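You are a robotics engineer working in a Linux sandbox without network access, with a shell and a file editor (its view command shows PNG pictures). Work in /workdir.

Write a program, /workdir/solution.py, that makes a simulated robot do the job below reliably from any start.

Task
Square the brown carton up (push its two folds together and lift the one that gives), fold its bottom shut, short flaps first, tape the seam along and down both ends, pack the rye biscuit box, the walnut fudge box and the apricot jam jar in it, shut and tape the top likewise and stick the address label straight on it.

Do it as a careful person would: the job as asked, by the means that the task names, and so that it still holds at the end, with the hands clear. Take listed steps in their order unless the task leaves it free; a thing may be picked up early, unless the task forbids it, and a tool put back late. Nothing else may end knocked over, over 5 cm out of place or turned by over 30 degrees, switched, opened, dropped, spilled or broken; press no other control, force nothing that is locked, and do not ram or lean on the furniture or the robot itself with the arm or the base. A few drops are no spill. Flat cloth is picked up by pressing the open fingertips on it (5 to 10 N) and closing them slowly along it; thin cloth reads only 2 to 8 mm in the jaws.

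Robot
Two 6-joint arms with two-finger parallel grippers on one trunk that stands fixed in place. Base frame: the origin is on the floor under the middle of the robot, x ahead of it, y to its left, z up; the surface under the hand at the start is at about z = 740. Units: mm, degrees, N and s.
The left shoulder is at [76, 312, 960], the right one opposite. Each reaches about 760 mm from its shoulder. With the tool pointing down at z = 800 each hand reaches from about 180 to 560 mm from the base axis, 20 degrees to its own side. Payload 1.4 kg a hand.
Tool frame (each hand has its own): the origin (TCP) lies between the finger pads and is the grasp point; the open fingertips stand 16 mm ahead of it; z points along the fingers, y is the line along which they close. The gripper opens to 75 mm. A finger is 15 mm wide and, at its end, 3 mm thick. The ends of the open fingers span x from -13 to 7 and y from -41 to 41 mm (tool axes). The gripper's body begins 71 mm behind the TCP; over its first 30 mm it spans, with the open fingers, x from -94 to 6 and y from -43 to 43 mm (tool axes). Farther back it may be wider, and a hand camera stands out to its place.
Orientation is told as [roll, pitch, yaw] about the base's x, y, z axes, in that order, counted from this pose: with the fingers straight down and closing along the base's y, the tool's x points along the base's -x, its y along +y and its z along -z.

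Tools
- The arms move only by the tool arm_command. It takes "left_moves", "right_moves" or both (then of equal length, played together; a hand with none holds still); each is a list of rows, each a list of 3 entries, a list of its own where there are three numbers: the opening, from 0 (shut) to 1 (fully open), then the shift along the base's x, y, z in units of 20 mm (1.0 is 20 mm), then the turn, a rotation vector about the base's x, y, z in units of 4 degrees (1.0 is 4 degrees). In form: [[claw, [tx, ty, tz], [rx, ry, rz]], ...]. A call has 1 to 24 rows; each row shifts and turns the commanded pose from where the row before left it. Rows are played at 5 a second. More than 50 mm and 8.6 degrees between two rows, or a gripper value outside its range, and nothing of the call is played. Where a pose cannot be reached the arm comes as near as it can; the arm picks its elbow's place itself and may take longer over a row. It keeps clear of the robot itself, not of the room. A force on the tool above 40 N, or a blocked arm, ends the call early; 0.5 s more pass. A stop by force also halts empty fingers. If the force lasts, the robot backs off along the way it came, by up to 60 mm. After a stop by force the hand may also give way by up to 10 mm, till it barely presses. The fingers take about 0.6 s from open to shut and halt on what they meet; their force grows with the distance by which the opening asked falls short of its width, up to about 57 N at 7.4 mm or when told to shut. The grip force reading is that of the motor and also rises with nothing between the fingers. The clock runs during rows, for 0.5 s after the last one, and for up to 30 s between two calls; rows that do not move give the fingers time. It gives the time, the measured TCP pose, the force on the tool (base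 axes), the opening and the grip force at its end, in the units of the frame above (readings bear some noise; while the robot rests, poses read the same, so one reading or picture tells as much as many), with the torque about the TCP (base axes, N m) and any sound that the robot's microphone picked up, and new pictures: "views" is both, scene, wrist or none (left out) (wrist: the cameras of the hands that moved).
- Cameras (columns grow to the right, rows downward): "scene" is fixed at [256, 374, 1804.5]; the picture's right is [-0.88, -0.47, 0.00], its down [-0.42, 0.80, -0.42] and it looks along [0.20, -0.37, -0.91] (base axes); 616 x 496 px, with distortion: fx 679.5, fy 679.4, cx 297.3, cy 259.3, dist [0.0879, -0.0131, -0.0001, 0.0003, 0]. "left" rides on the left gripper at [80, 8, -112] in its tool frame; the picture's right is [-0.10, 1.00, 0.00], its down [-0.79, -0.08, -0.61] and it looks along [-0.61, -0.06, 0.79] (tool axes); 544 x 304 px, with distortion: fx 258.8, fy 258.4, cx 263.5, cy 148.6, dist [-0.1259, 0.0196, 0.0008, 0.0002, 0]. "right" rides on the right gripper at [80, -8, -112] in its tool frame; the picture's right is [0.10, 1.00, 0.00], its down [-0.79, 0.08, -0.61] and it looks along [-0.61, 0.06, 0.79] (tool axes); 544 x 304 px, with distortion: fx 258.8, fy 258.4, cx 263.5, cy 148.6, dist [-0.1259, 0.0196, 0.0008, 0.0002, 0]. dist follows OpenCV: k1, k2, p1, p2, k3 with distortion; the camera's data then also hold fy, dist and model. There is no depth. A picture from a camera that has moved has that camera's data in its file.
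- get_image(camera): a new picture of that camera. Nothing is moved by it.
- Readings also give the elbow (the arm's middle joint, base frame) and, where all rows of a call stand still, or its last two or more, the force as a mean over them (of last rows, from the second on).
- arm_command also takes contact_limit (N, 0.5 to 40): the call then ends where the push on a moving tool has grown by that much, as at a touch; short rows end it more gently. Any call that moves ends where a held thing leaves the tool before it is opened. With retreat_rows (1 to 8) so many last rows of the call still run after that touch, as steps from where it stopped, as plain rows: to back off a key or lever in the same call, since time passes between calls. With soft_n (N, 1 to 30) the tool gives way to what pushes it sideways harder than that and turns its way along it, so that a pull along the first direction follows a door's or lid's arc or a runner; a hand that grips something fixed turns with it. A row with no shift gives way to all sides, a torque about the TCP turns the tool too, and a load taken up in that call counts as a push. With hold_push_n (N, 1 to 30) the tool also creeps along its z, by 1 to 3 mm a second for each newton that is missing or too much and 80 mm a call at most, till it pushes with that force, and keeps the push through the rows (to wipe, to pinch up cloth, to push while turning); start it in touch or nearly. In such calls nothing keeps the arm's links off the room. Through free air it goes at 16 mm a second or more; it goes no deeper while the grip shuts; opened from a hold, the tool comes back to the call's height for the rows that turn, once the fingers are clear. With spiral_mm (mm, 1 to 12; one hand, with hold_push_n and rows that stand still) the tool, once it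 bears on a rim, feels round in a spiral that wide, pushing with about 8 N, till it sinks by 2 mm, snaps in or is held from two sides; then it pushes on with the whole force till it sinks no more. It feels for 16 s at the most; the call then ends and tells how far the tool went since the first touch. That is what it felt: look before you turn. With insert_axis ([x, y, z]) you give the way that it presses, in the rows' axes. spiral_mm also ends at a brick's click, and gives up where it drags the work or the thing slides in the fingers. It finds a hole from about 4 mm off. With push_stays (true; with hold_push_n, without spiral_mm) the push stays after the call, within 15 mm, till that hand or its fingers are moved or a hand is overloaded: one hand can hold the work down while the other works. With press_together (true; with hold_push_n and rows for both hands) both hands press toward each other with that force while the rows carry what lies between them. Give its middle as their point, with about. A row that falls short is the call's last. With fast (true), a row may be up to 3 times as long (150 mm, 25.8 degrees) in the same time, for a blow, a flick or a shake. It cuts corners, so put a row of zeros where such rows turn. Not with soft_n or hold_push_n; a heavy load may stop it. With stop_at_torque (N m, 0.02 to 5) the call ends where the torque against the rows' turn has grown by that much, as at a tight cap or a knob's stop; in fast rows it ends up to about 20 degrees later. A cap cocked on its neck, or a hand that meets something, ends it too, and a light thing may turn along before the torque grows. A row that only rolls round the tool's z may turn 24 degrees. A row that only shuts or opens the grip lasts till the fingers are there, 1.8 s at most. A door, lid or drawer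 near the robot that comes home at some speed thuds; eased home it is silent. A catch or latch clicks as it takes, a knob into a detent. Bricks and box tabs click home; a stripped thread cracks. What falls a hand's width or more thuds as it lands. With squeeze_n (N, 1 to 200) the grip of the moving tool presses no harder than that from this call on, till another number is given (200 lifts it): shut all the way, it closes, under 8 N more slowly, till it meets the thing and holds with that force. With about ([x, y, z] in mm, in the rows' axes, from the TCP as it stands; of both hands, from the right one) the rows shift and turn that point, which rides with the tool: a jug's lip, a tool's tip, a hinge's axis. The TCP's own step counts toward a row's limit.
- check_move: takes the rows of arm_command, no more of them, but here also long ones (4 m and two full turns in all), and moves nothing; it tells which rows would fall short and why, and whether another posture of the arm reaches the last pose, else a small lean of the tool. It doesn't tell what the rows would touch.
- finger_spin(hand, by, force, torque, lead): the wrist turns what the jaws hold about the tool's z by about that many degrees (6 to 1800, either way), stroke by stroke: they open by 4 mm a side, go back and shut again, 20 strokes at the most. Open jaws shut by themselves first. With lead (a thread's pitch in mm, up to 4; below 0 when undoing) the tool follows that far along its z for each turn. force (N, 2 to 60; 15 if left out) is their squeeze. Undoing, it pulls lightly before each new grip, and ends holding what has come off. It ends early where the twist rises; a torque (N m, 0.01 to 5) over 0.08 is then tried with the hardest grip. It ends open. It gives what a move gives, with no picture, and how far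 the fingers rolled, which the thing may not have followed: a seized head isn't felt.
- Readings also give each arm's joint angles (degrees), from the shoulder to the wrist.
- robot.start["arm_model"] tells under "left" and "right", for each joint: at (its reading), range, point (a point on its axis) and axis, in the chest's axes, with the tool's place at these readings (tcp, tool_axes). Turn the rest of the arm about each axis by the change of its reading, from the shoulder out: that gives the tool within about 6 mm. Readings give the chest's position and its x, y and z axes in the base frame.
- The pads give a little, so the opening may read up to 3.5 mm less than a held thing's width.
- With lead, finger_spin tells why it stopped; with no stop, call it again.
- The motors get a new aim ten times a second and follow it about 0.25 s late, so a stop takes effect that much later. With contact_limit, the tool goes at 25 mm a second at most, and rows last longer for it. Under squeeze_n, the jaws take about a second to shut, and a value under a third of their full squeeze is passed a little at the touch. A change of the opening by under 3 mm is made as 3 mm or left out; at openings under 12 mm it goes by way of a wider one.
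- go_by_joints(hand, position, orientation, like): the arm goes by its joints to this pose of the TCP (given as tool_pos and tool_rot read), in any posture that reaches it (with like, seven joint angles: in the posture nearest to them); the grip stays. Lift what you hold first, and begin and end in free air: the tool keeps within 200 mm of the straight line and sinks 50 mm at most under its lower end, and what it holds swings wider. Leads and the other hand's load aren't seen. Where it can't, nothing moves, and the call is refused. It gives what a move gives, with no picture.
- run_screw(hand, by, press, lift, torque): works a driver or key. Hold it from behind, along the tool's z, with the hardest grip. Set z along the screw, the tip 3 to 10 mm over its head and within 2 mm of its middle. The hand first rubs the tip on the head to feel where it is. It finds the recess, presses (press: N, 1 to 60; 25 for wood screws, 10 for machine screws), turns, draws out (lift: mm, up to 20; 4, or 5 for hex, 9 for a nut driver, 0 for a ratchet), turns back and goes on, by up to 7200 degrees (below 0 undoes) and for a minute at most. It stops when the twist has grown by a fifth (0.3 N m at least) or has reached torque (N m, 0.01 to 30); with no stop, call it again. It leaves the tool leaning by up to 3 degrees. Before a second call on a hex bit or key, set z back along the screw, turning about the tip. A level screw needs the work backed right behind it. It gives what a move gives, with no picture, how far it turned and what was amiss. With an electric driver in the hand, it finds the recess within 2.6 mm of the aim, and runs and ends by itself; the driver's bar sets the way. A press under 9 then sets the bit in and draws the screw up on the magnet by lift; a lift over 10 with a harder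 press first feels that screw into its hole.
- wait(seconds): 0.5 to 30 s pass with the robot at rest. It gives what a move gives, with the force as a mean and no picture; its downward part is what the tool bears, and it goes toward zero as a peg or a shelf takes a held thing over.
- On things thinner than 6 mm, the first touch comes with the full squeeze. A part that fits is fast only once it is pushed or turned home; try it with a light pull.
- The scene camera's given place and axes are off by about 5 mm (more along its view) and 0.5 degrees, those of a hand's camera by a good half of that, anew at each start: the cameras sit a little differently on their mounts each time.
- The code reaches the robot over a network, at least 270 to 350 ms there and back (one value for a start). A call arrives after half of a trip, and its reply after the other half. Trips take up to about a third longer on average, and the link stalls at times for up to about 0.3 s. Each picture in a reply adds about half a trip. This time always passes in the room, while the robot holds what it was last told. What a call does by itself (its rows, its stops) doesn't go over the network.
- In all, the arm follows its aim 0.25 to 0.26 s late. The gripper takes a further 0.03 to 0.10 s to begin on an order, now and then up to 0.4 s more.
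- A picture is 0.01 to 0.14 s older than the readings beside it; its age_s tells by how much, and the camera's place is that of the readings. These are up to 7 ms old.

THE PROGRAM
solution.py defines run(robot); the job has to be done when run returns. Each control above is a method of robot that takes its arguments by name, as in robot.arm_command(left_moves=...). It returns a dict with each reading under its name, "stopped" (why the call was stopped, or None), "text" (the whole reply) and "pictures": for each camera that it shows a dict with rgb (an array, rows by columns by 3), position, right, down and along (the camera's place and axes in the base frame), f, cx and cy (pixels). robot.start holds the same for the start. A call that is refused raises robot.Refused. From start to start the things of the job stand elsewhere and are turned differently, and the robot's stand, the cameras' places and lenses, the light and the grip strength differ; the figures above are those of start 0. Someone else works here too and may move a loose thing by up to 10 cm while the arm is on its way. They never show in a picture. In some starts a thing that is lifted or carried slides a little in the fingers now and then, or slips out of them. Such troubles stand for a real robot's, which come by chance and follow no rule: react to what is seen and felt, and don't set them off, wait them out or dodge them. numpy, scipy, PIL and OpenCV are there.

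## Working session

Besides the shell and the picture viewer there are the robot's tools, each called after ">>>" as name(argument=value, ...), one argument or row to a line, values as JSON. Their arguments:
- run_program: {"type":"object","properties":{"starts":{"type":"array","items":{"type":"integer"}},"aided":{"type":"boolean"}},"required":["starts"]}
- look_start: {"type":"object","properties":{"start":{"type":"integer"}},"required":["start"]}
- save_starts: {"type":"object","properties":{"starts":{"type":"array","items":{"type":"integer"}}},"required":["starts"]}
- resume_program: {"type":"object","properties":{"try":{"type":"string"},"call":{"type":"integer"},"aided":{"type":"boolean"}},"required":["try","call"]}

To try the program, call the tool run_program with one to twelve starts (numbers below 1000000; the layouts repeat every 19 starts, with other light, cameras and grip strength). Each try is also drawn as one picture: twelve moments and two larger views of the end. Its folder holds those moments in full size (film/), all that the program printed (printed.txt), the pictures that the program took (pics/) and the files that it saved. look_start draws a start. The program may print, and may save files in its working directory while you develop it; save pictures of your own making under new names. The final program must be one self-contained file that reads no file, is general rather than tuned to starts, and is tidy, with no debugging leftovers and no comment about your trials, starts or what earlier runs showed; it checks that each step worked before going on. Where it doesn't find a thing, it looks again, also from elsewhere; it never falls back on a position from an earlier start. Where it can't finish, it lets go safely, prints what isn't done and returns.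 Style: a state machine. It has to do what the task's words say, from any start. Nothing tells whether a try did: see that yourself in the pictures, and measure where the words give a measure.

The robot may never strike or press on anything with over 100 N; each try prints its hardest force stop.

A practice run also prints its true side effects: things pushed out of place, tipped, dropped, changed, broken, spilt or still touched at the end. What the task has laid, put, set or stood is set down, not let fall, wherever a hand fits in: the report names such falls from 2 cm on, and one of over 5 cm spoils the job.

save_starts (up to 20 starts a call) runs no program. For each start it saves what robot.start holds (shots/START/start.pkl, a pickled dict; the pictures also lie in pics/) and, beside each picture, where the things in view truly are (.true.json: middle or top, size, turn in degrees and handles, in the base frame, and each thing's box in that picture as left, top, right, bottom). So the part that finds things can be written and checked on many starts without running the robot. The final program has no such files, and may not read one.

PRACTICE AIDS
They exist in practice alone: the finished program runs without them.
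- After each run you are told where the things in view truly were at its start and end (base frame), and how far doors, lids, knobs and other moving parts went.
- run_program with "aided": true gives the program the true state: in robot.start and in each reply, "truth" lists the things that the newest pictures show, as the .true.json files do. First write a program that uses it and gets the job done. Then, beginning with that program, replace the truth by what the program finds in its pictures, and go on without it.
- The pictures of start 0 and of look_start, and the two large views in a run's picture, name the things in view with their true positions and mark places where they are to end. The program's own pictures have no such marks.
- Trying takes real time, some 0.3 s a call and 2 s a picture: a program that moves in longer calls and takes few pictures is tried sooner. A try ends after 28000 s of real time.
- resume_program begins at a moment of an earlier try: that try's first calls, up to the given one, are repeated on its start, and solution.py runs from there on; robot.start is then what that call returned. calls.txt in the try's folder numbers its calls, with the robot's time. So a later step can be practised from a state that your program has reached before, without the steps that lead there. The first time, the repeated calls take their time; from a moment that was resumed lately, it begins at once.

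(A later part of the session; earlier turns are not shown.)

```bash
cd /workdir; sed -n 1,420p src/d_job.py
```

```text
# ---------------------------------------------------------------- the job

THINGS = ('flat carton', 'feeder', 'gun', RYE, FUDGE, JAR)
UNKNOWN = [block((400, 0, 780), (600, 1400, 80)), block((700, 0, 900), (300, 900, 400))]
# Where a hand's camera looks from and at, counted from the things on its side, and the roll of its wrist.
VIEWS = (((60, 60, 330), (0, 50, 0), 0), ((-130, 110, 300), (20, 0, 0), 80), ((90, -110, 280), (0, 0, 0), -50),
         ((-60, -100, 300), (0, 40, 0), -90), ((30, 90, 260), (-20, -90, 0), 60), ((110, 20, 250), (-20, -20, 0), 0))
# The heights at which the left and the right fingers meet the folds, try by try.
FOLD_HEIGHTS = ((3.2, 7.6), (3.2, 9), (4.4, 7.6), (3.2, 6.2), (4.4, 9.3), (2.6, 5))
SCOOP_DIPS = (42, 50)
SLIDES = range(0, 151, 30)
# The roller's place along the seam and over it, the gun's lean, and its push along the seam and upward.
TAPE_START = ((-116, -55, 12, 10), (-116, -30, 12, 9, 1), (-116, -5, 12, 9, 2), (-116, 12, 12, 7, 3), (-112, 23, 10, 3, 1),
              (-103, 21, 8, 2), (-96, 14, 6, 2, -7), (-55, 14, 5, 2, -8), (-15, 14, 5, 2, -8))
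TAPE_END = ((20, 14, 15, 1, -7), (55, 14, 30, 1, -7), (85, 14, 45, 1, -6), (104, 14, 55, 0, -4),
            (130, 5, 59), (131, -22, 59), (116, -28, 59, -7), (116, -58, 59, -8))
TAPE_CUT = ((116, -58, 48, -6), (116, -58, 38, -5), (117, -58, 30, -5))
# The left hand's way into the carton for each of the goods: along the seam, across it, height, dip and lean.
WAYS_IN = {name: [(s, across * part, z, dip, lean * part) for s, z, dip, part in (
    (-5, 985, 72, 0), (-5, 950, 78, 0), (-8, 900, 80, .3), (-12, 860, 80, .6), (-16, 820, 80, 1), (-16, 780, 80, 1))]
    for name, across, lean in ((RYE, 34, 12), (FUDGE, -30, -12))}
WAYS_IN[JAR] = [(-40, 0, 975, 60), (-42, 0, 930, 60), (-60, 0, 905, 60), (-62, 0, 860, 59), (-62, 0, 820, 55), (-62, 0, 779, 54)]


class Job:
    def __init__(self, robot):
        self.arms = Arms(robot)
        self.world = World(self.arms)
        self.state, self.end, self.tries = 'survey', 'bottom', Counter()
        self.scene = View('scene', robot.start['pictures']['scene'], {})
        self.parks, self.leaflet, self.place, self.settled = {}, None, None, False
        self.gun_home, self.gun_rest, self.packed = None, None, []

    def run(self):
        while self.state != 'done':
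            self.step()

    def step(self):
        self.state = getattr(self, self.state)()

    # ------------------------------------------------------------ moving and looking

    def travel(self, hand, pose, *but, **options):
        self.arms.travel(hand, pose, self.world.blocks(*but), **options)

    def choose_park(self, hand):
        """A place at the side from which the arm hides little from the scene camera."""
        side = SIDE[hand]
        rays = np.array([(x, y, TABLE) for x in range(250, 700, 50) for y in range(-450, 451, 50)]) - self.scene.eye
        parks = [Pose(vec(x, y * side, 955), rot(Z, yaw * side) @ DOWN, 1)
                 for x, y, yaw in ((270, 520, 45), (200, 560, 60), (110, 580, 80), (20, 580, 98))]
        return min(parks, key=lambda park: (self.scene.cast(rays, arm_blocks(hand, park, 10))[0] >= 0).sum())

    def park(self, *hands):
        for hand in hands:
            if norm(self.arms.goal(hand).p - self.parks[hand].p) > 30:
                self.travel(hand, self.parks[hand])

    def viewpoint(self, hand, eye, target, wrist=0, grip=1):
        """A free pose that shows the target from about there, with the wrist rolled about as asked."""
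        best, blocks = (-np.inf, None), self.world.blocks()
        for share in (0, .2, .4, .7):
            poses = [looking(hand, eye + (vec(380, 260 * SIDE[hand], 1050) - eye) * share, target, roll)
                     for roll in range(0, 360, 15)]
            q, spare = map(np.array, zip(*(solve(hand, pose.p, pose.R) for pose in poses)))
            free = (spare > 3) & (self.arms.clearance(hand, q, grip, blocks).min(1) > 25)
            score = np.where(free, -np.abs(q[:, 5] - wrist) - 75 * share, -np.inf)
            if score.max() > best[0]:
                best = (score.max(), poses[score.argmax()]._replace(grip=grip))
        return best[1]

    def view_from(self, hand, eye, target, wrist=0):
        pose = self.viewpoint(hand, eye, target, wrist)
        if pose is not None:
            self.travel(hand, pose)
        return self.world.shoot(hand)

    def look(self, name, spread, views):
        """Finds a thing again that has shifted by about the spread; tells whether its edges show there."""
        world = self.world
        before = world[name]
        world.loosen(name, spread)
        found, count = np.sum([world.observe(view, [name])[name] for view in views], 0)
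        if found > .3 * count:
            return True
        world.put(name, before, spread)
        for first in views:
            if world.locate(first, name, spread):
                found, count = np.sum([world.observe(view, [name])[name] for view in views], 0)
                if found > .3 * count:
                    return True
                world.put(name, before, spread)
        return False

    def shows(self, name, rival, views):
        """What share of a thing's edges is found in the views, with its rival taken to be absent."""
        things = self.world.things
        self.world.forget(rival)
        found, count = np.sum([self.world.observe(view, [name], trial=True)[name] for view in views], 0)
        self.world.things = things
        return found / max(count, 1)

    def shots(self, *cameras):
        return [self.world.shoot(camera) for camera in cameras]

    def look_at_goods(self, names):
        """Looks for these goods again, with the left hand from above and with the scene camera."""
        middle = vec(*np.mean([self.world[name][:2] for name in names], 0), TABLE + 20)
        for eye in ((-70, 40, 270), (40, -60, 300), (-110, 120, 250)):
            views = [self.view_from('left', middle + eye, middle), self.world.shoot('scene')]
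            names = [name for name in names if not self.look(name, (12, 12, 8), views)]
            if not names:
                return
        raise Trouble(f'the {names[0]} is not to be seen')

    def look_at_flat(self, spread):
        if not self.look('flat carton', spread, self.shots('scene', *HANDS)):
            raise Trouble('the flat carton is not to be seen')

    def table_edge(self):
        return self.leaflet[0] - 375

    def rim(self):
        return Rim(self.end, *self.world[self.end][:4])

    # ------------------------------------------------------------ survey

    def search_view(self, view):
        world = self.world
        known = list(world.things)
        if known:
            world.observe(view, known)
        for name in THINGS:
            if name not in known:
                world.locate(view, name, (20, 20, 8))
        world.aim(view)
        if self.leaflet is None:
            self.leaflet = next(iter(search(view, 'leaflet')), None)
        world.fixed = UNKNOWN[1:] if self.leaflet is None else standing(LEAFLET)(*self.leaflet)

    def survey(self):
        """Finds the things, and the errors of the joints and cameras from how the views disagree."""
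        world = self.world
        self.parks = {hand: self.choose_park(hand) for hand in HANDS}
        world.fixed = UNKNOWN
        self.park(*HANDS)
        world.fixed = []
        self.search_view(world.shoot('scene'))
        for hand, away in (('left', vec(0, 170, 0)), ('right', vec(50, -320, 0))):
            middle = vec(*(world['flat carton'][:2] if 'flat carton' in world.things else (400, 80)), TABLE) + away
            mirror, fixed = vec(1, SIDE[hand], 1), world.fixed
            world.fixed = fixed + UNKNOWN[:1]
            views = [self.view_from(hand, middle + mirror * eye, middle + mirror * aim, wrist)
                     for eye, aim, wrist in VIEWS]
            self.park(hand)
            world.fixed = fixed
            world.measure_fingertips(hand, views)
            for view in views:
                self.search_view(view)
        if self.leaflet is None:
            self.search_view(self.view_from('right', vec(330, -80, 1080), vec(650, 30, 820)))
            self.park('right')
        missing = [name for name in THINGS if name not in world.things] + ['leaflet'] * (self.leaflet is None)
        if missing:
            raise Trouble('not found: ' + ', '.join(missing))
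        self.arms.offsets = {hand: world[hand] for hand in HANDS}
        return 'make_room'

    # ------------------------------------------------------------ squaring up and standing up

    def stance(self, steps, alongs=(-10, -25, -38, 5, 20, 35), pitches=(0, 10, 20, 30, 40, -10, -20), leans=(30,)):
        """The most room that the hands can have, where along the folds that is, and how they tilt for it."""
        blocks = self.world.blocks('flat carton', 'lying carton')

        def best_tilt(along, hand):
            return max((room([{hand: step[hand]} for step in steps(along, (tilt, tilt)) if hand in step], blocks, enough=16)
                        - abs(tilt[0]) / 10 + (tilt[1] - 30) * .8, tilt) for tilt in product(pitches, leans))

        plans = []
        for along in alongs:
            spare, tilts = zip(*(best_tilt(along, hand) for hand in HANDS))
            plans.append((min(spare) - abs(along + 5) / 12, along, tilts))
        return max(plans)

    def squeezing_stance(self, place, **options):
        def steps(*stance):
            sleeve = Sleeve(*place, *stance)
            return [sleeve.beside(7, (3, 4)), sleeve.squeezed(9, 28, (3, 8)), sleeve.squeezed(90, 4, (3, 8))]

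        return self.stance(steps, **options)

    def sliding_room(self, place, shift):
        """The room for bending the carton over and for taking its flap, once it is slid to the right by so much."""
        blocks = self.world.blocks('flat carton', 'lying carton') + [PLATFORM]
        at = place + heading(place[2]) * shift
        clear = min(distances(scatter(lying_carton(*at, angle, 0)), blocks).min() for angle in (85, 135))
        if clear < -10:
            return clear - 6
        scoop = max(room([{'right': pose} for pose in scooping(upper_hinge(*at, 89), at[2] + 90, dip)[1::4]], blocks)
                    for dip in SCOOP_DIPS)
        return min(clear - 4, scoop)

    def later_room(self, place):
        return max(self.sliding_room(place, shift) for shift in SLIDES)

    def roomier_place(self, place):
        """Where the flat carton can be drawn to have more room beside its folds, and how much it has there."""
        blocks = self.world.blocks('flat carton')
        outline = np.array([(u, v, 10) for u in np.linspace(-101, 251, 17) for v in np.linspace(-128, 128, 13)])

        def clear(x, y, yaw):
            points = vec(x, y, TABLE) + outline @ rot(Z, yaw).T
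            folds = x + min(cos(yaw) * u for u in (-101, 251))
            return min(distances(points, blocks).min(), points[:, 0].min() - 150, folds - self.table_edge() - 50)

        def merit(goal):
            if min(clear(*at) for at in np.linspace(place, goal, 5)) < min(clear(*place) - 2, 6):
                return -np.inf
            near_flap = goal[0] + 100 * cos(goal[2]) + 145 * sin(goal[2])
            spare, cost = min(10, near_flap - 175), norm((goal - place) / (25, 25, 10))
            if spare - cost > best[0]:
                spare = min(spare, self.squeezing_stance(goal, alongs=(-35, 30), pitches=(0, 25))[0])
            if spare - cost > best[0]:
                spare = min(spare, self.later_room(goal) + 4)
            return spare - cost

        best = (-np.inf, tuple(place))
        best = max((merit(goal), tuple(goal)) for goal in (place, place if self.place is None else self.place))
        for spread, count in ((1, 200), (.4, 60), (.2, 30)):
            for goal in best[1] + self.arms.random.normal(size=(count, 3)) * (50, 35, 14) * spread:
                best = max(best, (merit(goal), tuple(goal)))
        return vec(*best[1]), self.squeezing_stance(best[1])[0]

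    def make_room(self):
        """Draws the flat carton to where both hands fit beside its folds."""
        arms, world = self.arms, self.world
        place = world['flat carton']
        if self.tries['drawn', 'flat'] >= 6 or min(self.squeezing_stance(place)[0], self.later_room(place) + 3) > 2:
            return 'square'
        self.tries['drawn', 'flat'] += 1
        goal, spare = self.roomier_place(place)
        self.place = goal
        if spare < 0 and not self.tries['pushed aside']:
            return 'push_aside'
        if norm(goal - place) < 8:
            return 'square'
        stance = self.stance(lambda *stance: [Sleeve(*at, *stance).pressing(0) for at in (place, goal)])[1:]
        way = [Sleeve(*at, *stance) for at in np.linspace(place, goal, 5)]
        for hand, pose in way[0].pressing(30).items():
            self.travel(hand, pose)
        shifts = {hand: way[-1].on_top(hand) - way[0].on_top(hand) for hand in HANDS}
        press = {hand: -Z * (5 + 9 * norm(shifts[hand]) / max(map(norm, shifts.values()))) for hand in HANDS}
        drag = {hand: press[hand] + .5 * norm(press[hand]) * at_most(shifts[hand] / 10, 1) for hand in HANDS}
        arms.together([way[0].pressing(0), way[0].pressing(0, press)], step=6)
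        arms.together([sleeve.pressing(0, drag) for sleeve in way], step=8, swing=3, learn=1)
        arms.trim = {hand: trim * (1, 1, 0) for hand, trim in arms.trim.items()}
        arms.together([way[-1].pressing(0, drag)], step=8)
        arms.untrim()
        arms.together([way[-1].pressing(0, press), way[-1].pressing(0), way[-1].pressing(90)], step=12)
        world.put('flat carton', goal, 1)
        self.look_at_flat((15, 15, 5))
        return 'make_room'

    def push_aside(self):
        """Pushes the one of the goods that is nearest to the left fold farther off."""
        arms, world = self.arms, self.world
        self.tries['pushed aside'] += 1
        place = world['flat carton']
        fold = Sleeve(*place).origin - heading(place[2]) * 101
        name = min(GOODS, key=lambda name: distances(fold[None], MODELS[name](*world[name]))[0])
        along = np.clip((world[name][:2] - fold[:2]) @ heading(place[2] + 90)[:2], -70, 70)
        sleeve = Sleeve(*place, along, ((0, 4), (0, 0)))
        self.travel('left', sleeve.finger('left', -90, 70))
        arms.move(left=sleeve.finger('left', -90, 17), step=15, learn=.8)
        arms.move(left=[sleeve.finger('left', u, z) for u, z in ((-115, 12), (-195, 12), (-175, 14), (-170, 90))], step=8)
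        world.put(name, world[name] - sleeve.u * 50, 1)
        self.look_at_goods(GOODS)
        return 'make_room'

    def feel_table(self, sleeve):
        """Sets the fingertips on the table beside the folds, and learns its height from that."""
        arms = self.arms
        for hand, pose in sleeve.beside(9, (-14, -14)).items():
            for _ in range(3):
                touched = arms.move(**{hand: pose}, step=1.3, contact_limit=7)
                arms.shift(hand, arms.goal(hand).R[:, 2] * 3, step=1.5, rest=2)
                if not touched or arms.force(hand)[2] > 4:
                    break
            if touched:
                self.world.touch_table(hand)
            arms.shift(hand, Z * 8)
        self.world.settle()
        self.settled = True

    def fold_gives(self, sleeve, heights):
        """Pushes the folds together and lifts the right one; they come nearer if it gives."""
        arms, low = self.arms, (4, 4.5)

        def misses(poses):
            return {hand: poses[hand].aim - arms.pose(hand).p for hand in HANDS}

        def span_after(*steps):
            arms.together([sleeve.squeezed(*step, heights) for step in steps], step=7, swing=3)
            return norm(np.subtract(*(pose.p + pose.R @ vec(-3, 0, 16) for pose in map(arms.pose, HANDS))))

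        arms.together([sleeve.beside(8, low)], step=6, learn=1)
        sleeve.floor += max(arms.force('left')[2] - 5, 0) / 5
        arms.together([sleeve.beside(-3, low), sleeve.squeezed(2, 5, low)], step=3)
        sleeve.felt = {hand: -miss @ sleeve.u for hand, miss in misses(sleeve.squeezed(2, 5, low)).items()}
        gives = False
        if max(map(abs, sleeve.felt.values())) < 14 and sleeve.felt['left'] - sleeve.felt['right'] < 16:
            for _ in range(4):
                arms.together([sleeve.beside(7, heights), sleeve.beside(0, heights)], step=3.5, learn=.8)
                sleeve.floor += max(arms.force('left')[2] - 7, 0) / 7
                if all(abs(miss[2]) < .6 and abs(miss @ sleeve.u) < 1.5
                       for miss in misses(sleeve.beside(0, heights)).values()):
                    break
            if span_after((2, 6)) > 340:
                flat = span_after((3, 16))
                span_after((8, 21), (9, 24))
                gives = span_after((9, 29)) > flat - 25 and 6 < flat - span_after((14, 22), (22, 18), (32, 16)) < 45
        if not gives:
            arms.together([sleeve.squeezed(2, 0, heights), sleeve.beside(7, (5, 10)), sleeve.beside(12, (30, 30))], step=8)
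        return gives

    def square(self):
        """Pushes the folds together and lifts the right one, which gives."""
        arms, world = self.arms, self.world
        before = world['flat carton']
        spare, *stance = self.squeezing_stance(before, leans=(30, 24))
        if spare < -4 and self.tries['drawn', 'flat'] < 6:
            return 'make_room'
        if spare < -12:
            raise Trouble('there is no room beside the folds')
        for hand, pose in Sleeve(*before, *stance).beside(9, (40, 40)).items():
            self.travel(hand, pose)
        self.look_at_flat((3, 3, 1))
        if norm(world['flat carton'] - before) > 10:
            return 'square'
        sleeve = Sleeve(*world['flat carton'], *stance)
        arms.together([sleeve.beside(9, (14, 16))], step=15, learn=.8)
        if not self.settled:
            self.feel_table(sleeve)
        place = world['flat carton']
        sleeve = Sleeve(*place, *stance)
        heights = FOLD_HEIGHTS[self.tries['squeezed'] % len(FOLD_HEIGHTS)]
        self.tries['squeezed'] += 1
        if not self.fold_gives(sleeve, heights):
            self.look_at_flat((14, 14, 5))
            if self.tries['squeezed'] >= 2 * len(FOLD_HEIGHTS):
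                raise Trouble('the carton stayed flat')
            return 'square'
        arms.together([sleeve.squeezed(angle, np.interp(angle, (40, 90), (15, 4)), heights)
                       for angle in range(40, 91, 10)], step=7)
        arms.together([sleeve.squeezed(angle, 0, heights) for angle in range(90, 29, -10)], step=12)
        arms.move(right=[sleeve.finger('right', 250, 85), sleeve.finger('right', 245, 135)], step=15)
        world.put('lying carton', (*place, 40, 0), (4, 4, 2, 10, 1))
        world.loosen('flat carton', (6, 6, 3))
        views = self.shots('scene', *HANDS)
        if self.shows('lying carton', 'flat carton', views) < self.shows('flat carton', 'lying carton', views):
            world.forget('lying carton')
            raise Trouble('the carton stayed flat')
        world.forget('flat carton')
        self.look('lying carton', (1, 1, 1, 1, 1), views)
        return 'overbend'

    def overbend(self):
        """Bends the walls over beyond upright so that they stay up, first sliding the carton off the goods."""
        arms, world = self.arms, self.world
        place, start = world['lying carton'][:3], world['lying carton'][3]

        def plan(shift):
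            def steps(*stance):
                sleeve = Sleeve(*place, *stance)
                return [sleeve.opened(start, 0), sleeve.opened(90, 0), sleeve.opened(90, shift),
                        {'right': sleeve.astride(135, shift, 8)}]

            spare, *stance = self.stance(steps, (-30, 0, 30), (0, 15, 30, -15), (30, 18))
            return min(spare, self.sliding_room(place, shift)) - abs(shift - np.clip(place[1] + 60, 0, 150)) / 25, shift, stance

        _, shift, stance = max(map(plan, SLIDES))
        sleeve = Sleeve(*place, *stance)
        out = min(25, 152 - 150 * cos(start))
        arms.move(left=sleeve.finger('left', -110, 10), right=sleeve.astride(start, 0, -35, out), step=15, learn=.8)
        arms.move(right=sleeve.astride(start, 0, 10, out), step=8)
        arms.together([sleeve.opened(angle, 0) for angle in np.linspace(start, 90, 9)], step=8)
        arms.move(right=sleeve.astride(90, 0, 9), step=5)
        if arms.pose('right').p[2] - arms.goal('right').p[2] < 3:
            arms.move(right=[sleeve.astride(angle, 0) for angle in np.linspace(90, start, 6)] + [sleeve.astride(start, 0, -60)], step=12)
            raise Trouble('the fold slipped from the fingers')
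        arms.together([sleeve.opened(90, 0), sleeve.opened(90, shift)], step=10)
        arms.move(right=[sleeve.astride(100, shift), sleeve.astride(100, shift, 8)], step=6)
        place = place + sleeve.u * shift
        world.put('lying carton', (*place, 100, 0), 1)
        arms.move(left=[sleeve.finger('left', shift - 145, 28), sleeve.finger('left', shift - 175, 90)], step=15)
        self.park('left')
        arms.move(right=[sleeve.astride(angle, shift, 8) for angle in range(100, 136, 5)], step=8)
        arms.wait(8)
        arms.move(right=[sleeve.astride(angle, shift, press) for angle, press in (
            (135, 0), (125, -3), (115, -6), (105, -10), (95, -18), (85, -35), (85, -60))], step=9)
        world.put('lying carton', (*place, 89, 0), 1)
        return 'stand_up'

    def work_steps(self, rim):
        """The poses at which folding and taping that end come nearest to limits: without the gun, and with it."""
        folding = [rim.spreading(40, 64, 4), rim.folding_near(0, 24), rim.folding_far(0, 12), rim.folding_far(90),
                   {'left': rim.on_creased(94), 'right': rim.fork(-8, 0, 10)}, {'left': rim.pinch_left(-8, .6, 50)},
                   {'left': rim.pinch_left(48), 'right': rim.fork(-8, 0, 10)}, {'left': rim.on_left(14, 12)},
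                   {'left': rim.on_left(90, 2, 24), 'right': rim.on_right(-12, 25)}, {'right': rim.on_right(90, force=13)}]
        if rim.end == 'top':
            folding += [{'left': rim.inside(*way[0])} for way in WAYS_IN.values()]
        taping = [{'left': rim.holding(2, 18), 'right': rim.taping(-130, -50, 12)}]
        taping += [{'left': rim.holding_aside(3, 14), 'right': rim.taping(*step)}
                   for step in TAPE_END[2::2] + TAPE_END[-1:] + TAPE_CUT[-1:]]
        return folding, taping

    def choose_place(self, end):
        """Where on the table the carton leaves the arms the most room with that end up."""
```

```bash
cd /workdir; sed -n 420,810p src/d_job.py
```

```text
        """Where on the table the carton leaves the arms the most room with that end up."""
        blocks = self.world.blocks('lying carton', 'bottom', 'top')

        def spare(place):
            rim = Rim(end, *place)
            feet = np.array([rim.at(s, o, 760 - RIM[end]) for s in (-105, -50, 0, 50, 105) for o in (-80, 0, 80)])
            least = min(distances(feet, blocks).min() - 6, rim.at(60, -45, 0)[0] - self.table_edge())
            if least > -5:
                folding, taping = self.work_steps(rim)
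                least = min(least, room(taping, blocks, gun_balls()))
                least = min(least, room(folding, blocks) + 5)
            return least - norm((vec(*place) - (430, 25, 149)) / (20, 20, 2))

        place = max(product((410, 435, 460), (-10, 15, 40), (144, 150, 156)), key=spare)
        for by in ((12, 15, 3), (6, 8, 1.5)):
            place = max([place] + [place + sign * step for step in np.diag(by) for sign in (1, -1)], key=spare)
        return vec(*place)

    def stand_up(self):
        """Takes the carton by its upper bottom flap and stands it on its top flaps."""
        arms, world = self.arms, self.world
        x, y, yaw, _, _ = world['lying carton']
        middle = vec(x, y, 820)
        views = [self.view_from('right', middle + rot(Z, yaw + 90) @ vec(-190, -130, 220), middle)]
        if not self.look('lying carton', (12, 12, 5, 12, 3), self.shots('scene') + views):
            raise Trouble('the carton is not to be seen')
        x, y, yaw, angle, _ = world['lying carton']
        if angle < 66:
            raise Trouble('the walls sank back')
        azimuth = yaw + 90
        hinge = upper_hinge(x, y, yaw, angle)
        blocks = world.blocks('lying carton')
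        self.place = self.choose_place('bottom')
        rim = Rim('bottom', *self.place)
        dip = max(SCOOP_DIPS, key=lambda dip: room(
            [{'right': pose} for pose in scooping(hinge, azimuth, dip)], blocks, enough=10) - dip / 10)
        last = max((78, 70, 62, 54), key=lambda last: min(slack('right', rim.tipped(95, last)), 6) + last / 20)
        way = scooping(hinge, azimuth, dip)
        self.travel('right', way[0])
        arms.move(right=way[1:3], step=10)
        arms.move(right=way[3:] + [way[-1]._replace(grip=0)], step=5, rest=3)
        if not 1 < arms.gap('right') < 8:
            raise Trouble('the flap is not in the fingers')
        lifted = flap_pinch(hinge + heading(azimuth) * 10 + Z * 25, azimuth, dip)
        arms.move(right=[lifted, rim.tipped(55, last, 12)], step=15, swing=4, learn=.7)
        world.forget('lying carton')
        arms.move(right=[rim.tipped(tilt, last, lift) for tilt, lift in (
            (55, 4), (65, 3), (75, 2), (85, -1), (90, -7))], step=8, learn=0)
        arms.jaws('right', .6)
        arms.shift('right', -arms.goal('right').R[:, 2] * 55, step=15)
        world.put('bottom', (*self.place, angle - 90, 0, 0, (90 - last) * .4 - 4, 0), 1)
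        return 'place_carton'

    def view_carton(self, spread):
        """Looks at the upright carton from the scene camera and with both hands."""
        rim = self.rim()
        target = rim.at(0, 0, -10)
        views = [self.view_from('right', rim.at(-40, -260, 170), target),
                 self.view_from('left', rim.at(230, 170, 170), target)]
        if not self.look(self.end, spread, self.shots('scene') + views):
            raise Trouble('the carton is not to be seen')

    def place_carton(self):
        """Draws the carton by its left flap to the place that was chosen."""
        arms, world = self.arms, self.world
        self.view_carton((14, 14, 5, 4, 3, 3, 8, 3))
        state = world[self.end]
        off = state[:3] - self.place
        if norm(off[:2]) < 10 and abs(off[2]) < 2.5 or self.tries['drawn', self.end] >= 3:
            return 'turn_gun' if self.gun_home is None else 'spread'
        self.tries['drawn', self.end] += 1
        rim, goal = self.rim(), Rim(self.end, *self.place, state[3])
        self.travel('left', rim.pinch_top(state[6], .6, 65))
        arms.move(left=rim.pinch_top(state[6], .6), step=10, learn=.7)
        arms.move(left=rim.pinch_top(state[6]), rest=3)
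        arms.move(left=goal.pinch_top(0), step=8, swing=2.5, learn=1)
        arms.move(left=goal.pinch_top(0))
        arms.jaws('left', .5)
        arms.move(left=goal.pinch_top(0, .5, 65), step=15)
        world.put(self.end, (*self.place, *state[3:6], min(state[6], 3), state[7]), 1)
        return 'place_carton'

    # ------------------------------------------------------------ folding

    def set_flaps(self, *angles):
        self.world.put(self.end, (*self.world[self.end][:4], *angles), 1)

    def spread(self):
        """Bends the long flaps outward, so that the short ones pass between them."""
        arms, rim = self.arms, self.rim()
        near, far, left, right = self.world[self.end][4:]
        out = -12 - FLAP * sin(max(left, right, 0))
        for hand, pose in rim.spreading(out, 125).items():
            self.travel(hand, pose)
        arms.together([rim.spreading(out, 78)], step=12, learn=.7)
        arms.together([rim.spreading(*step) for step in ((0, 75), (20, 72, 3.5), (40, 64, 4), (-5, 75), (-5, 125))], step=8)
        self.set_flaps(near, far, -8, -8)
        return 'pack' if self.end == 'top' else 'fold_short'

    def fold_short(self):
        """Creases the near flap, folds the far one, lays the near one down and leaves the right hand on both."""
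        arms = self.arms
        self.view_carton((8, 8, 6, 6, 3, 3, 5, 5))
        rim = self.rim()
        left, right = self.world[self.end][6:]
        for hand, pose in rim.folding_near(0, 24).items():
            self.travel(hand, pose)
        arms.together([rim.folding_near(0, 2)], step=6, learn=.7)
        for angles in ((6, 14), (24, 34), (46, 58), (76, 94)):
            arms.together([rim.folding_near(angle) for angle in angles], step=8, learn=.5)
        arms.untrim()
        arms.move(left=[rim.on_near(angle, effort=ramp(angle, 50, 95)) for angle in (75, 55, 40)]
                  + [rim.behind_near(16, 30), rim.behind_near(12)], step=12, learn=.7)
        arms.move(right=rim.on_far(0, 60, 0, 27), step=12, learn=.7)
        arms.together([rim.folding_far(0, 8), rim.folding_far(0, 2)], step=4, learn=.6)
        for angles in ((6, 14), (24, 34), (46, 58), (76, 92)):
            arms.together([rim.folding_far(angle) for angle in angles], step=8, learn=.3)
        arms.untrim()
        arms.move(left=[rim.behind_near(12), rim.behind_near(12, 35), rim.on_creased(45, 6)],
                  right=rim.folding_far(92)['right'], step=12, learn=.7)
        arms.move(left=[rim.on_creased(angle) for angle in (55, 70, 85, 94)], step=8)
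        arms.move(right=[rim.on_far(90, 63, -32, 0, grip) for grip in (.6, .7, .8, .9, 1)], step=6, learn=.6)
        arms.move(right=[rim.fork(-4, 12, 6), rim.fork(-8, 0, 10)], step=6)
        arms.move(left=rim.on_creased(80, 30), step=8)
        self.set_flaps(95, 95, left, right)
        return 'fold_long'

    def look_at_carton(self, spread):
        if not self.look(self.end, spread, self.shots('scene', 'left')):
            raise Trouble('the carton is not to be seen')
        return self.rim()

    def fold_long(self):
        """Bends the left flap over the short ones, folds the right one, and leaves the left hand on both."""
        arms, rim = self.arms, self.rim()
        arms.move(left=[Pose(rim.at(150, 40, 70), None, .6), rim.pinch_left(-8, .6, 60)], step=20, learn=.6)
        rim = self.look_at_carton((7, 7, 4, 3, 6, 6, 3, 3))
        left = self.world[self.end][6]
        arms.move(left=[rim.pinch_left(left, .6, back, 0) for back in (40, 0)], step=10, learn=.6)
        arms.move(left=[Pose(None, None, grip) for grip in (.3, 0, 0, 0)])
        if not 1 < arms.gap('left') < 8:
            raise Trouble('the left flap is not in the fingers')
        for angles in ((0, 10, 20), (30, 40, 48)):
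            arms.move(left=[rim.pinch_left(angle) for angle in angles], step=8, swing=4, learn=.6)
        arms.move(left=rim.pinch_left(28), step=8, swing=4)
        arms.jaws('left', .3)
        arms.move(left=[rim.pinch_left(28, .3, 45), Pose(rim.at(130, 105, 75), rim.on_left(0).R, 0), rim.on_left(14, 12)],
                  step=15, learn=.7)
        arms.move(left=[rim.on_left(angle, 1, force) for angle, force in ((24, 1), (40, 4), (56, 6), (73, 6), (90, 8))], step=7)
        arms.move(left=rim.on_left(90, 2, 24), step=6)
        arms.move(right=[rim.fork(40), Pose(rim.at(0, -70, 115), rim.from_right(55)),
                         Pose(rim.at(25, -150, 110), rim.on_right(60).R, 0), rim.on_right(-12, 25)], step=20, learn=.6)
        arms.move(right=rim.on_right(-8), step=6, learn=.6)
        for angles in ((0, 12), (25, 40), (55, 70), (88,)):
            arms.move(right=[rim.on_right(angle) for angle in angles], step=8, learn=.4)
        arms.untrim()
        arms.move(right=rim.on_right(90, force=13), step=6)
        arms.move(left=[rim.on_left(*step) for step in ((90, 2, 5), (65, 2, 2), (40, 8), (35, 35))]
                  + [Pose(rim.at(135, 50, 95), rim.holding(0).R, .8)], step=12, learn=.6)
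        self.set_flaps(90, 90, 45, 90)
        rim = self.look_at_carton((6, 6, 3, 3, 3, 3, 8, 2))
        arms.move(left=[rim.holding(z, 0, o) for z, o in ((80, 28), (52, 20))], step=12, learn=.7)
        arms.move(left=[rim.holding(*step) for step in ((42, 1, 11), (30, 4, 4), (16, 7, 0), (2, 18, 0))], step=6)
        arms.move(right=[rim.on_right(90, 5, 0), rim.on_right(85, 70, 0)], step=12)
        self.set_flaps(90, 90, 89, 89)
        return 'fetch_gun'

    # ------------------------------------------------------------ taping

    def look_at_gun(self):
        middle = vec(*self.world['gun'][:2], TABLE + 30)
        for eye in ((-30, 20, 290), (-110, -60, 260), (40, 90, 280)):
            if self.look('gun', (12, 12, 8), [self.view_from('right', middle + eye, middle), self.world.shoot('scene')]):
                return self.world['gun']
        raise Trouble('the tape gun is not to be seen')

    def gun_room(self, places):
        """The room that the gun and the hand that turns it have at these places, and the hand's best pitch."""
        blocks = self.world.blocks('gun')
        middles = np.array([roller + GUN_BALLS[:, :3] @ axes.T for roller, axes in map(lying_gun, places)])
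        clear = (distances(middles, blocks + [PLATFORM]) - GUN_BALLS[:, 3]).min(1)
        spare, pitch = max((room([{'right': gun_pinch(place, pitch, lift, .7)} for place in places[::3] for lift in (0, 70)],
                                 blocks, enough=12) - abs(pitch) / 10, pitch) for pitch in (0, 15, 30, -15))
        return min(spare, clear[1:].min() + 4), pitch

    def choose_rest(self, home):
        """Where the gun is to lie between its uses, turned so that the hand can take it as taping needs."""
        blocks = self.world.blocks('gun')

        def merit(place):
            held = [{'right': gun_grip(*lying_gun(place, lift), .7)} for lift in (0, 120)]
            spare = min(room(held, blocks, enough=12), place[0] - self.table_edge() - 30)
            if spare > -5:
                spare = min(spare, self.gun_room(gun_turning(home, place))[0])
            return spare - norm((place - home) / (25, 25, 25))

        best = max((home * (1, 1, 0) + step for step in product((-60, -20, 30), (-70, -20, 20), (45, 65, 85))), key=merit)
        return max([best] + [best + sign * step for step in np.diag((20., 20, 10)) for sign in (1, -1)], key=merit)

    def grip_gun(self, pose_at):
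        """Comes down on the handle and takes it with the hardest grip."""
        arms = self.arms
        self.travel('right', pose_at(75))
        arms.move(right=pose_at(40), step=15, learn=.8)
        if arms.move(right=pose_at(0), step=5, contact_limit=14):
            raise Trouble('the fingers came down on the tape gun')
        arms.move(right=pose_at(0), learn=.8)
        arms.move(right=[pose_at(0)._replace(grip=grip) for grip in (.5, .3, 0, 0, 0)], squeeze_n=200)
        if not 15 < arms.gap('right') < 30:
            raise Trouble('the handle of the tape gun is not in the fingers')

    def lay_gun(self, place):
        """Turns the gun on the table into that place."""
        arms, start = self.arms, self.world['gun']
        way = gun_turning(start, place)
        pitch = self.gun_room(way)[1]
        self.grip_gun(lambda lift: gun_pinch(start, pitch, lift, .7))
        arms.move(right=[gun_pinch(at, pitch, 18) for at in way], step=10, swing=5, learn=.5)
        arms.move(right=gun_pinch(place, pitch, 2), step=5)
        arms.jaws('right', .7)
        self.world.put('gun', place, 1)
        arms.move(right=gun_pinch(place, pitch, 80, .7), step=15)

    def turn_gun(self):
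        place = self.look_at_gun()
        if self.gun_home is None:
            self.gun_home, self.gun_rest = place, self.choose_rest(place)
        self.lay_gun(self.gun_rest)
        return 'spread'

    def fetch_gun(self):
        arms = self.arms
        self.gun_rest = place = self.look_at_gun()
        self.grip_gun(lambda lift: gun_grip(*lying_gun(place, lift), .7))
        self.world.forget('gun')
        arms.load['right'] = gun_balls()
        arms.move(right=gun_grip(*lying_gun(place, 150)), step=15)
        return 'tape'

    def look_at_roller(self):
        """By how much the roller is off the place that the hand's reading gives, in the gun's axes."""
        world, hand = self.world, self.arms.pose('right')
        roller, axes = held_gun(hand)
        world.put('held gun', (*hand.p, *turn_of(axes)), (6, 6, 6, 2, 2, 2))
        world.loosen(self.end, (3, 3, 1.5, 1, 1, 1, 1, 1))
        world.observe(*self.shots('left'), ['held gun', self.end])
        world.forget('held gun')
        seen = world['held gun']
        return (seen[:3] - turn(seen[3:]) @ HANDLE - roller) @ axes

    def tape(self):
        """Runs the tape up the far wall, along the seam and down the near wall, and cuts it there."""
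        arms, rim, slip = self.arms, self.rim(), np.zeros(3)

        def along(steps, shares=(0, .7, 0), **options):
            arms.move(right=[rim.taping(*step, slip=slip) for step in steps], **options)
            roller, axes = held_gun(arms.pose('right'))
            miss = (rim.at(steps[-1][0], 0, steps[-1][1]) - roller - axes @ slip) @ rim.axes
            arms.trim['right'] = at_most(arms.trim['right'] + rim.way(*miss * shares), 22)

        self.travel('right', rim.taping(-140, 50, 12))
        along([(-137, 28, 12)], (.8, .8, .8), step=10)
        slip, rim = self.look_at_roller(), self.rim()
        along([(-135, -15, 12)], (.7, .7, .7), step=12)
        along([(-128, -55, 12)], (.6, .8, .6), step=8)
        arms.heard = ''
        along(TAPE_START[:1], step=4, rest=2)
        along(TAPE_START[1:2], step=4)
        along(TAPE_START[2:6], (0, 1, 0), step=5)
        along(TAPE_START[6:8], step=6)
        along(TAPE_START[8:], step=8)
        if 'rip' not in arms.heard:
            raise Trouble('the tape did not unroll')
        arms.untrim('left')
        arms.move(left=[rim.holding(30), Pose(rim.holding(80).p + rim.way(35, 30, 0)), rim.holding_aside(45)], step=15, learn=.8)
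        arms.move(left=[rim.holding_aside(8), rim.holding_aside(3, 16)], step=6)
        for steps in (TAPE_END[:1], TAPE_END[1:2], TAPE_END[2:4], TAPE_END[4:6], TAPE_END[6:]):
            along(steps, step=7, swing=5)
        arms.heard = ''
        along(TAPE_CUT, step=6, swing=4)
        along([(145, -45, 30), (155, 60, 20)], step=15)
        arms.shift('left', rim.way(0, 40, 70), step=15)
        if 'snap' not in arms.heard:
            raise Trouble('the tape was not cut')
        return 'put_gun_down'

    def put_gun_down(self):
        arms, place = self.arms, self.gun_rest
        self.park('left')
        self.travel('right', gun_grip(*lying_gun(place, 110)))
        arms.move(right=gun_grip(*lying_gun(place, 25)), step=15, learn=.8)
        arms.move(right=gun_grip(*lying_gun(place, -2)), step=5, rest=1)
        arms.untrim('right')
        arms.move(right=gun_grip(*lying_gun(place)))
        arms.jaws('right', .7)
        arms.load['right'] = ()
        self.world.put('gun', place, 1)
        arms.move(right=gun_grip(*lying_gun(place, 90), .7), step=15)
        return 'check_seam'

    def check_seam(self):
        self.view_carton((8, 8, 3, 3, 1, 1, 8, 8))
        if min(self.world[self.end][6:]) < 78:
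            raise Trouble('the flaps sprang open again')
        return 'turn_over' if self.end == 'bottom' else 'take_label'

    # ------------------------------------------------------------ turning over and packing

    def swing_over(self, start, end, height):
        """Lifts the carton between two fingertips off its middle, so that it swings a quarter turn, and sets it down.

        start and end are each a rim, the fingertips' place along its seam and their height.
        """
        arms, (rim, s, z), (goal, end_s, end_z) = self.arms, start, end
        arms.together([rim.between(s, z, 22)], step=15, learn=.9)
        arms.together([rim.between(s, z), rim.between(s, z, 0, 18)], step=5, rest=1)
        arms.together([rim.between(s, height, 0, 18, .45)], step=6, rest=2)
        arms.together([goal.between(end_s + 30, height, 0, 18, .45)], step=10)
        arms.together([goal.between(end_s, end_z, 0, 18)], step=6)
        arms.together([goal.between(end_s, end_z), goal.between(end_s, end_z, 25)], step=8)

    def turn_over(self):
        arms, world, rim = self.arms, self.world, self.rim()
        self.place = self.choose_place('top')
        blocks = world.blocks('bottom')

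        def merit(shift):
            goal = Rim('top', *(self.place + shift))
            clear = distances(scatter(MODELS['top'](*(self.place + shift), 0, 0, 0, 0, 0)), blocks).min()
            return min(room([goal.between(8, 843, 25), goal.between(-29, 886, 25)], blocks, enough=15), clear - 20) - norm(shift) / 8

        shift = max(product((0, -20, -40), (0, 20, 40, 60, -20), (0,)), key=merit)
        goal = Rim('top', *(self.place + shift))
        for hand, pose in rim.between(45, 940, 40).items():
            self.travel(hand, pose)
        self.swing_over((rim, 45, 860), (goal, -29, 886), 945)
        self.swing_over((goal, 8, 843), (goal, 0, 838), 900)
        arms.together([goal.between(0, 960, 40)], step=20)
        world.forget('bottom')
        self.end = 'top'
        world.put('top', (*(self.place + shift), rim.skew, 0, 0, 0, 0), 1)
        return 'place_carton'

    def pack(self):
        """Puts the next of the goods into the carton."""
        arms, world = self.arms, self.world
        if len(self.packed) == len(GOODS):
            return 'fold_short'
        name = list(GOODS)[len(self.packed)]
        self.park('right')
        self.look_at_goods([name])
        place, blocks = world[name], world.blocks(name)
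        azimuth = max(range(-90, 91, 15) if name == JAR else wrap(place[2] + vec(0, 180)), key=lambda azimuth: room(
            [{'left': goods_grip(name, place, azimuth, lift)} for lift in (0, 80)], blocks, enough=15) - abs(azimuth + 10) / 30)
        self.travel('left', goods_grip(name, place, azimuth, 80))
        if not self.look(name, (4, 4, 3), self.shots('left', 'scene')) or norm((world[name] - place)[:2]) > 15:
            raise Trouble(f'the {name} is not where it was')
        azimuth += (world[name][2] - place[2]) * (name != JAR)
        place = world[name]
        arms.move(left=goods_grip(name, place, azimuth, 45), step=15, learn=.8)
        if arms.move(left=goods_grip(name, place, azimuth), step=5, contact_limit=10):
            raise Trouble(f'the fingers came down on the {name}')
        arms.jaws('left', 0, squeeze_n=30)
        arms.move(left=goods_grip(name, place, azimuth, 90, 0), step=15)
        if abs(arms.gap('left') - GOODS[name][1] + 2) > 7:
            raise Trouble(f'the {name} is not in the fingers')
        hand = goods_grip(name, place, azimuth)
        arms.load['left'] = [(*((vec(*place[:2], TABLE + 20) + heading(azimuth) * along - hand.p) @ hand.R), 34)
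                             for along in ((0,) if name == JAR else (-35, 0, 35))]
        world.forget(name)
        way = [self.rim().inside(*step) for step in WAYS_IN[name]]
        self.travel('left', way[0], step=25)
        arms.move(left=way[:-1], step=12, learn=.7)
        arms.move(left=way[-1], step=6)
        arms.jaws('left', (arms.gap('left') + 10) / OPENING)
        arms.load['left'] = ()
        arms.move(left=way[::-1], step=15)
        self.packed.append(name)
        return 'pack'

    def take_label(self):
        return 'done'
```

```bash
cd /workdir; cat dev/harness.py; cat dev/ed.py; cat dev/dr.sh
```

```text
"""development only: runs src/* with truth logging, a watchdog and saved states"""
import sys,os,signal,pickle,time,types,json,traceback,glob,numpy as np
np.set_printoptions(precision=1,suppress=True,linewidth=220)
FILES=('a_arms.py','b_eyes.py','c_poses.py','d_job.py')
def load(folder=None):
    m=types.ModuleType('prog'); sys.modules['prog']=m
    src=''.join(open('/workdir/src/'+f).read() for f in FILES); f=os.path.abspath('prog.py') if folder else '/workdir/v/prog.py'; open(f,'w').write(src)
    exec(compile(src,f,'exec'),m.__dict__); return m
def I(v): return '('+','.join('-' if np.isnan(x) else str(int(round(x))) for x in v)+')'
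class Spy:
    def __init__(s,r): s.r=r; s.start=r.start; s.Refused=r.Refused; s.n=0; s.T={}; s.fresh=set(); s.last=r.start; s.log=[]; s.take(r.start)
    def take(s,x):
        if 'left_tool_pos' in x: s.last=x
        if x.get('truth'):
            for t in x['truth']: s.T[t['name'].replace('brown carton ','')]=t
            s.fresh={t['name'].replace('brown carton ','') for t in x['truth']}
        return x
    def __getattr__(s,k):
        f=getattr(s.r,k)
        def g(**kw):
            if s.n>3000: raise SystemExit
            x=f(**kw); s.n+=1
            odd=[l for l in x['text'].split('\n') if l and not l.startswith(('time_s','left_','right_','chest','stops so far')) and 'joints allow' not in l and not l.startswith('heard: rip') and 'as much as was asked' not in l]
            if k!='get_image' and odd: print(f'   [{s.n}]',[l[:110] for l in odd])
            return s.take(x)
        return g
def watchdog(t):
    def boom(*a): traceback.print_stack(a[1]); print('WATCHDOG'); sys.stdout.flush(); os._exit(1)
    try: signal.signal(signal.SIGVTALRM,boom); signal.setitimer(signal.ITIMER_VIRTUAL,t)
    except Exception as e: print('no watchdog',e)
NAMES={'flat carton':'brown carton','gun':'red tape gun','feeder':'label feeder'}
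def true_state(P,T,fresh,name):
    """what the world's state of that name should be"""
    nan=np.nan; now=lambda k:T[k]['now'] if k in fresh else nan
    if name in P.RIM:
        F=[f'{x} {name} flap' for x in (('left','right','back','front') if name=='bottom' else ('right','left','back','front'))]
        ang=[T[k]['now'] for k in ('left wall','right wall') if k in fresh]+[180-T[k]['now'] for k in ('back wall',) if k in fresh]
        if 'brown carton' not in fresh: return np.full(8,nan)
        c=T['brown carton']; sk=(ang[0]-90 if ang else 0)*(1 if name=='bottom' else -1); seam=(c['yaw']+180)%360 if name=='bottom' else c['yaw']%360
        m=np.array(c['centre'])+P.seam_axes(seam)@[P.sin(sk),P.cos(sk),0]*76
        return np.array([*m[:2],seam,sk if ang else nan,*map(now,F)])
    k='brown carton' if 'carton' in name else NAMES.get(name,name)
    if k not in T: return np.full(5 if name=='lying carton' else 3,nan)
    o=[*T[k]['centre'][:2],T[k]['yaw']]
    return np.array(o+[now('right wall'),now('back bottom flap')] if name=='lying carton' else o)
def key(x): return '%.1f_%.0f_%.0f'%(x['time_s'],x['left_tool_pos'][0],x['right_tool_pos'][1])
class Dev:
    """a job with the truth printed beside what it believes"""
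    def __init__(s,robot,resume=None,cpu=900,spy=()):
        watchdog(cpu); s.P=P=load('.'); s.r=r=Spy(robot); s.t0=time.time(); s.views=[]
        if robot.start['time_s']>0:
            num=lambda f:np.array([float(v) for v in f.split('_')[-3:]]); me=num(key(robot.start))
            hits=[f for f in sorted(glob.glob('/workdir/runs/*/state_*_*_*.pkl')) if (np.abs(num(f[:-4])-me)<(1.2,2.1,2.1)).all()]
            if not hits:
                for f in sorted(glob.glob('/workdir/runs/110*/state_*.pkl')):
                    if key(pickle.load(open(f,'rb'))['job'].arms.reply)==key(robot.start): hits=[f]; break
            hits.sort(key=lambda f:(f.split('/')[-2],os.path.getmtime(f)))
            d=pickle.load(open(hits[-1],'rb')); s.j=j=d['job']; r.n=d['n']; r.T=d['T']; j.arms.robot=r
            new=P.Job(types.SimpleNamespace(start=dict(robot.start,pictures={'scene':s.pack(j.scene)[1]})))
            for old,fresh in ((j,new),(j.arms,new.arms),(j.world,new.world)):
                for k,v in vars(fresh).items(): vars(old).setdefault(k,v)
        else: s.j=j=P.Job(r)
        look,shoot,observe=P.Job.look,P.World.shoot,P.World.observe; s.seen=[]
        def looked(j,name,spread,views,*a,**k):
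            s.seen=[]; before=j.world[name]; ok=look(j,name,spread,views,*a,**k); t=true_state(P,r.T,s.fresh,name); e=j.world[name]-t
            if len(t)==3: e[2]=P.wrap(e[2],180)*(name!=P.JAR)
            print(f' [{r.n}] look {name[:7]} {"ok" if ok else "NO"} true{I(t)} err{I(e)}',*s.seen[:6]); s.fresh=set(); s.views.append((r.n,name,spread,before,j.world[name],t,[s.pack(v) for v in views])); return ok
        s.shots=[]
        def shot(w,c): v=shoot(w,c); s.fresh|=r.fresh; s.shots=s.shots[-5:]+[v]; return v
        def observed(w,v,names,trial=False,**k):
            o=observe(w,v,names,trial,**k)
            if not trial: s.seen.append(v.camera[0]+'%d/%d'%o[names[0]])
            return o
        play=P.Arms.play; log=open('log.txt','w')
        def played(a,tracks,**k):
            try: return play(a,tracks,**k)
            finally:
                M,o=(j.rim().axes,j.rim().middle) if j.end in j.world.things else (np.eye(3),0)
                log.write(f'{r.n} {j.state[:9]} t{a.reply["time_s"]:.0f}'+''.join(f' |{h[0]} {I((a.pose(h).p-o)@M)} e{I((a.pose(h).p-a.goal(h).p)@M)} F{I(a.force(h)@M)} g{a.gap(h):.0f}' for h in tracks)+' '+' '.join(l[7:] for l in a.reply['text'].split('\n') if l.startswith('heard')).replace('rip, ','')+(s.peek() if j.state in spy else '')+'\n'); log.flush()
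        P.Arms.play=played
        shows=P.Job.shows
        def showed(j,name,*a): o=shows(j,name,*a); print('  shows',name,round(o,2)); return o
        P.Job.shows=showed
        lar=P.Job.look_at_roller
        def rolled(j): s.seen=[]; w=j.world; b=(w.mean.copy(),w.cov.copy(),dict(w.slots),list(w.things),w.fixed,j.end,tuple(j.arms.pose('right'))); o=lar(j); pickle.dump((b,[s.pack(v) for v in s.shots[-2:]],s.peek()),open(f'roller_{r.n}.pkl','wb')); print(f' [{r.n}] slip',I(o),*s.seen,s.peek()); return o
        P.Job.look_at_roller=rolled
        s.fresh=set(); P.Job.look,P.World.shoot,P.World.observe=looked,shot,observed
    @staticmethod
    def pack(v): return (v.camera,dict(position=v.told.p,right=v.told.R[:,0],down=v.told.R[:,1],along=v.told.R[:,2],f=v.K[0,0],fy=v.K[1,1],cx=v.K[0,2],cy=v.K[1,2],dist=v.dist,rgb=v.rgb),{h:tuple(x) for h,x in v.readings.items()})
    def peek(s):
        j,P,r=s.j,s.P,s.r; r.get_image(camera='scene'); o=' ##'; T=r.T; A=j.arms
        if j.end not in j.world.things: return ''
        t=true_state(P,T,r.fresh,j.end); k=j.rim()
        if not np.isnan(t[0]): s.rim=P.Rim(j.end,*t[:3]); o+=' box'+I(np.r_[(s.rim.middle-k.middle)@k.axes[:,:2],t[2]-k.seam,t[3:]])
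        k=getattr(s,'rim',k)
        if j.state=='turn_over' and 'inside' in r.fresh: c=np.array(T['brown carton']['centre']); u=(T['inside']['top']-c)@k.axes; o=f' ## swing {P.atan2(u[0],-u[2]):.0f} side {u[1]:.0f} at{I((c-k.middle*(1,1,0))@k.axes)}'
        if j.state=='pack': o=' ##'+''.join(f' {n[0]}'+I(np.r_[(T[n]['centre']-k.middle*(1,1,0)-(0,0,740))@k.axes,P.wrap(T[n]['yaw']-k.seam,180)]) for n in P.GOODS if n in r.fresh)
        if A.load['right'] and 'red tape gun' in r.fresh:
            g=T['red tape gun']; h=A.pose('right'); g0=P.gun_grip(np.zeros(3),np.eye(3)); Rg=h.R@g0.R.T; mine=h.p-Rg@g0.p; c=np.array(g['centre'])
            Rg=P.turn(np.degrees(np.cross(P.unit(Rg@[-94,-17,0]),P.unit(g['handles'][0]-c))))@Rg; ro=c+Rg@P.ROLLER
            o+=' roller'+I((ro-k.middle)@k.axes)+' off'+I((ro-mine)@Rg)+' ax'+I(np.degrees(P.held_gun(h)[1][:,2]@k.axes)[::2])
        return o
    def keep(s):
        a=s.j.arms; reply=a.reply; a.robot=None; a.reply={k:v for k,v in reply.items() if k not in('pictures','truth')}
        try: pickle.dump(dict(job=s.j,n=s.r.n,T=s.r.T),open(f'state_{s.r.n}_{key(s.r.last)}.pkl','wb'))
        finally: a.robot=s.r; a.reply=reply
    def tell(s,tag='',name=None):
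        """the true state from a new scene picture"""
        j=s.j; P=s.P; r=s.r; r.get_image(camera='scene'); name=name or [k for k in j.world.things if k in P.RIM or 'carton' in k][0]
        o=f' [{r.n}] {tag} true{I(true_state(P,r.T,r.fresh,name))}'
        if name in P.RIM:
            k=j.rim(); o+=''.join(f' {h[0]}{I((j.arms.pose(h).p-k.middle)@k.axes)}F{I(j.arms.force(h)@k.axes)}' for h in P.HANDS)
        print(o)
    def run(s,until=(),most=60):
        j=s.j; P=s.P
        try:
            for _ in range(most):
                if j.state=='done' or j.state in until or (j.state,j.end) in until: break
                st=j.state; j.step(); s.keep()
                if st=='survey': print(' survey',*[k[:2]+I(j.world[k]-true_state(P,s.r.T,(),k))[:-1].rsplit(',',1)[0]+')' for k in j.world.things])
                print(f'== {s.r.n} {j.state} {j.end[:3]} ({time.time()-s.t0:.0f}s)')
        except P.Trouble as e: print('TROUBLE',j.state,repr(e)[:200],traceback.extract_tb(e.__traceback__)[-3:][0].line[:70]); s.tell()
        finally: pickle.dump(s.views,open('views.pkl','wb'))
def sub(f,a,b,n=1):
    f='/workdir/src/'+{'a':'a_arms','b':'b_eyes','c':'c_poses','d':'d_job'}[f]+'.py'; s=open(f).read(); assert s.count(a)>=1,(f,a); open(f,'w').write(s.replace(a,b,n))
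def between(f,a,b,new):
    f='/workdir/src/'+{'a':'a_arms','b':'b_eyes','c':'c_poses','d':'d_job'}[f]+'.py'; s=open(f).read(); i=s.index(a); k=s.index(b,i) if b else len(s); open(f,'w').write(s[:i]+new+s[k:])
f(){ sed 's/fold_[a-z]*:([^)]*)([-0-9]*, .l., .fing., .arm., [0-9]*)//g; s/put_gun_down:([^)]*)([^)]*table[^)]*)//g; s/tape:([^)]*)([^)]*body., .body[^)]*)//g' | tr -d "'" | sed 's/, /,/g; s/  */ /g' | cut -c1-700; }
timeout 560 python dry.py "$1" $3 > /tmp/d1.txt 2>&1 &
timeout 560 python dry.py "$2" $3 > /tmp/d2.txt 2>&1; wait; cat /tmp/d1.txt /tmp/d2.txt | f
```

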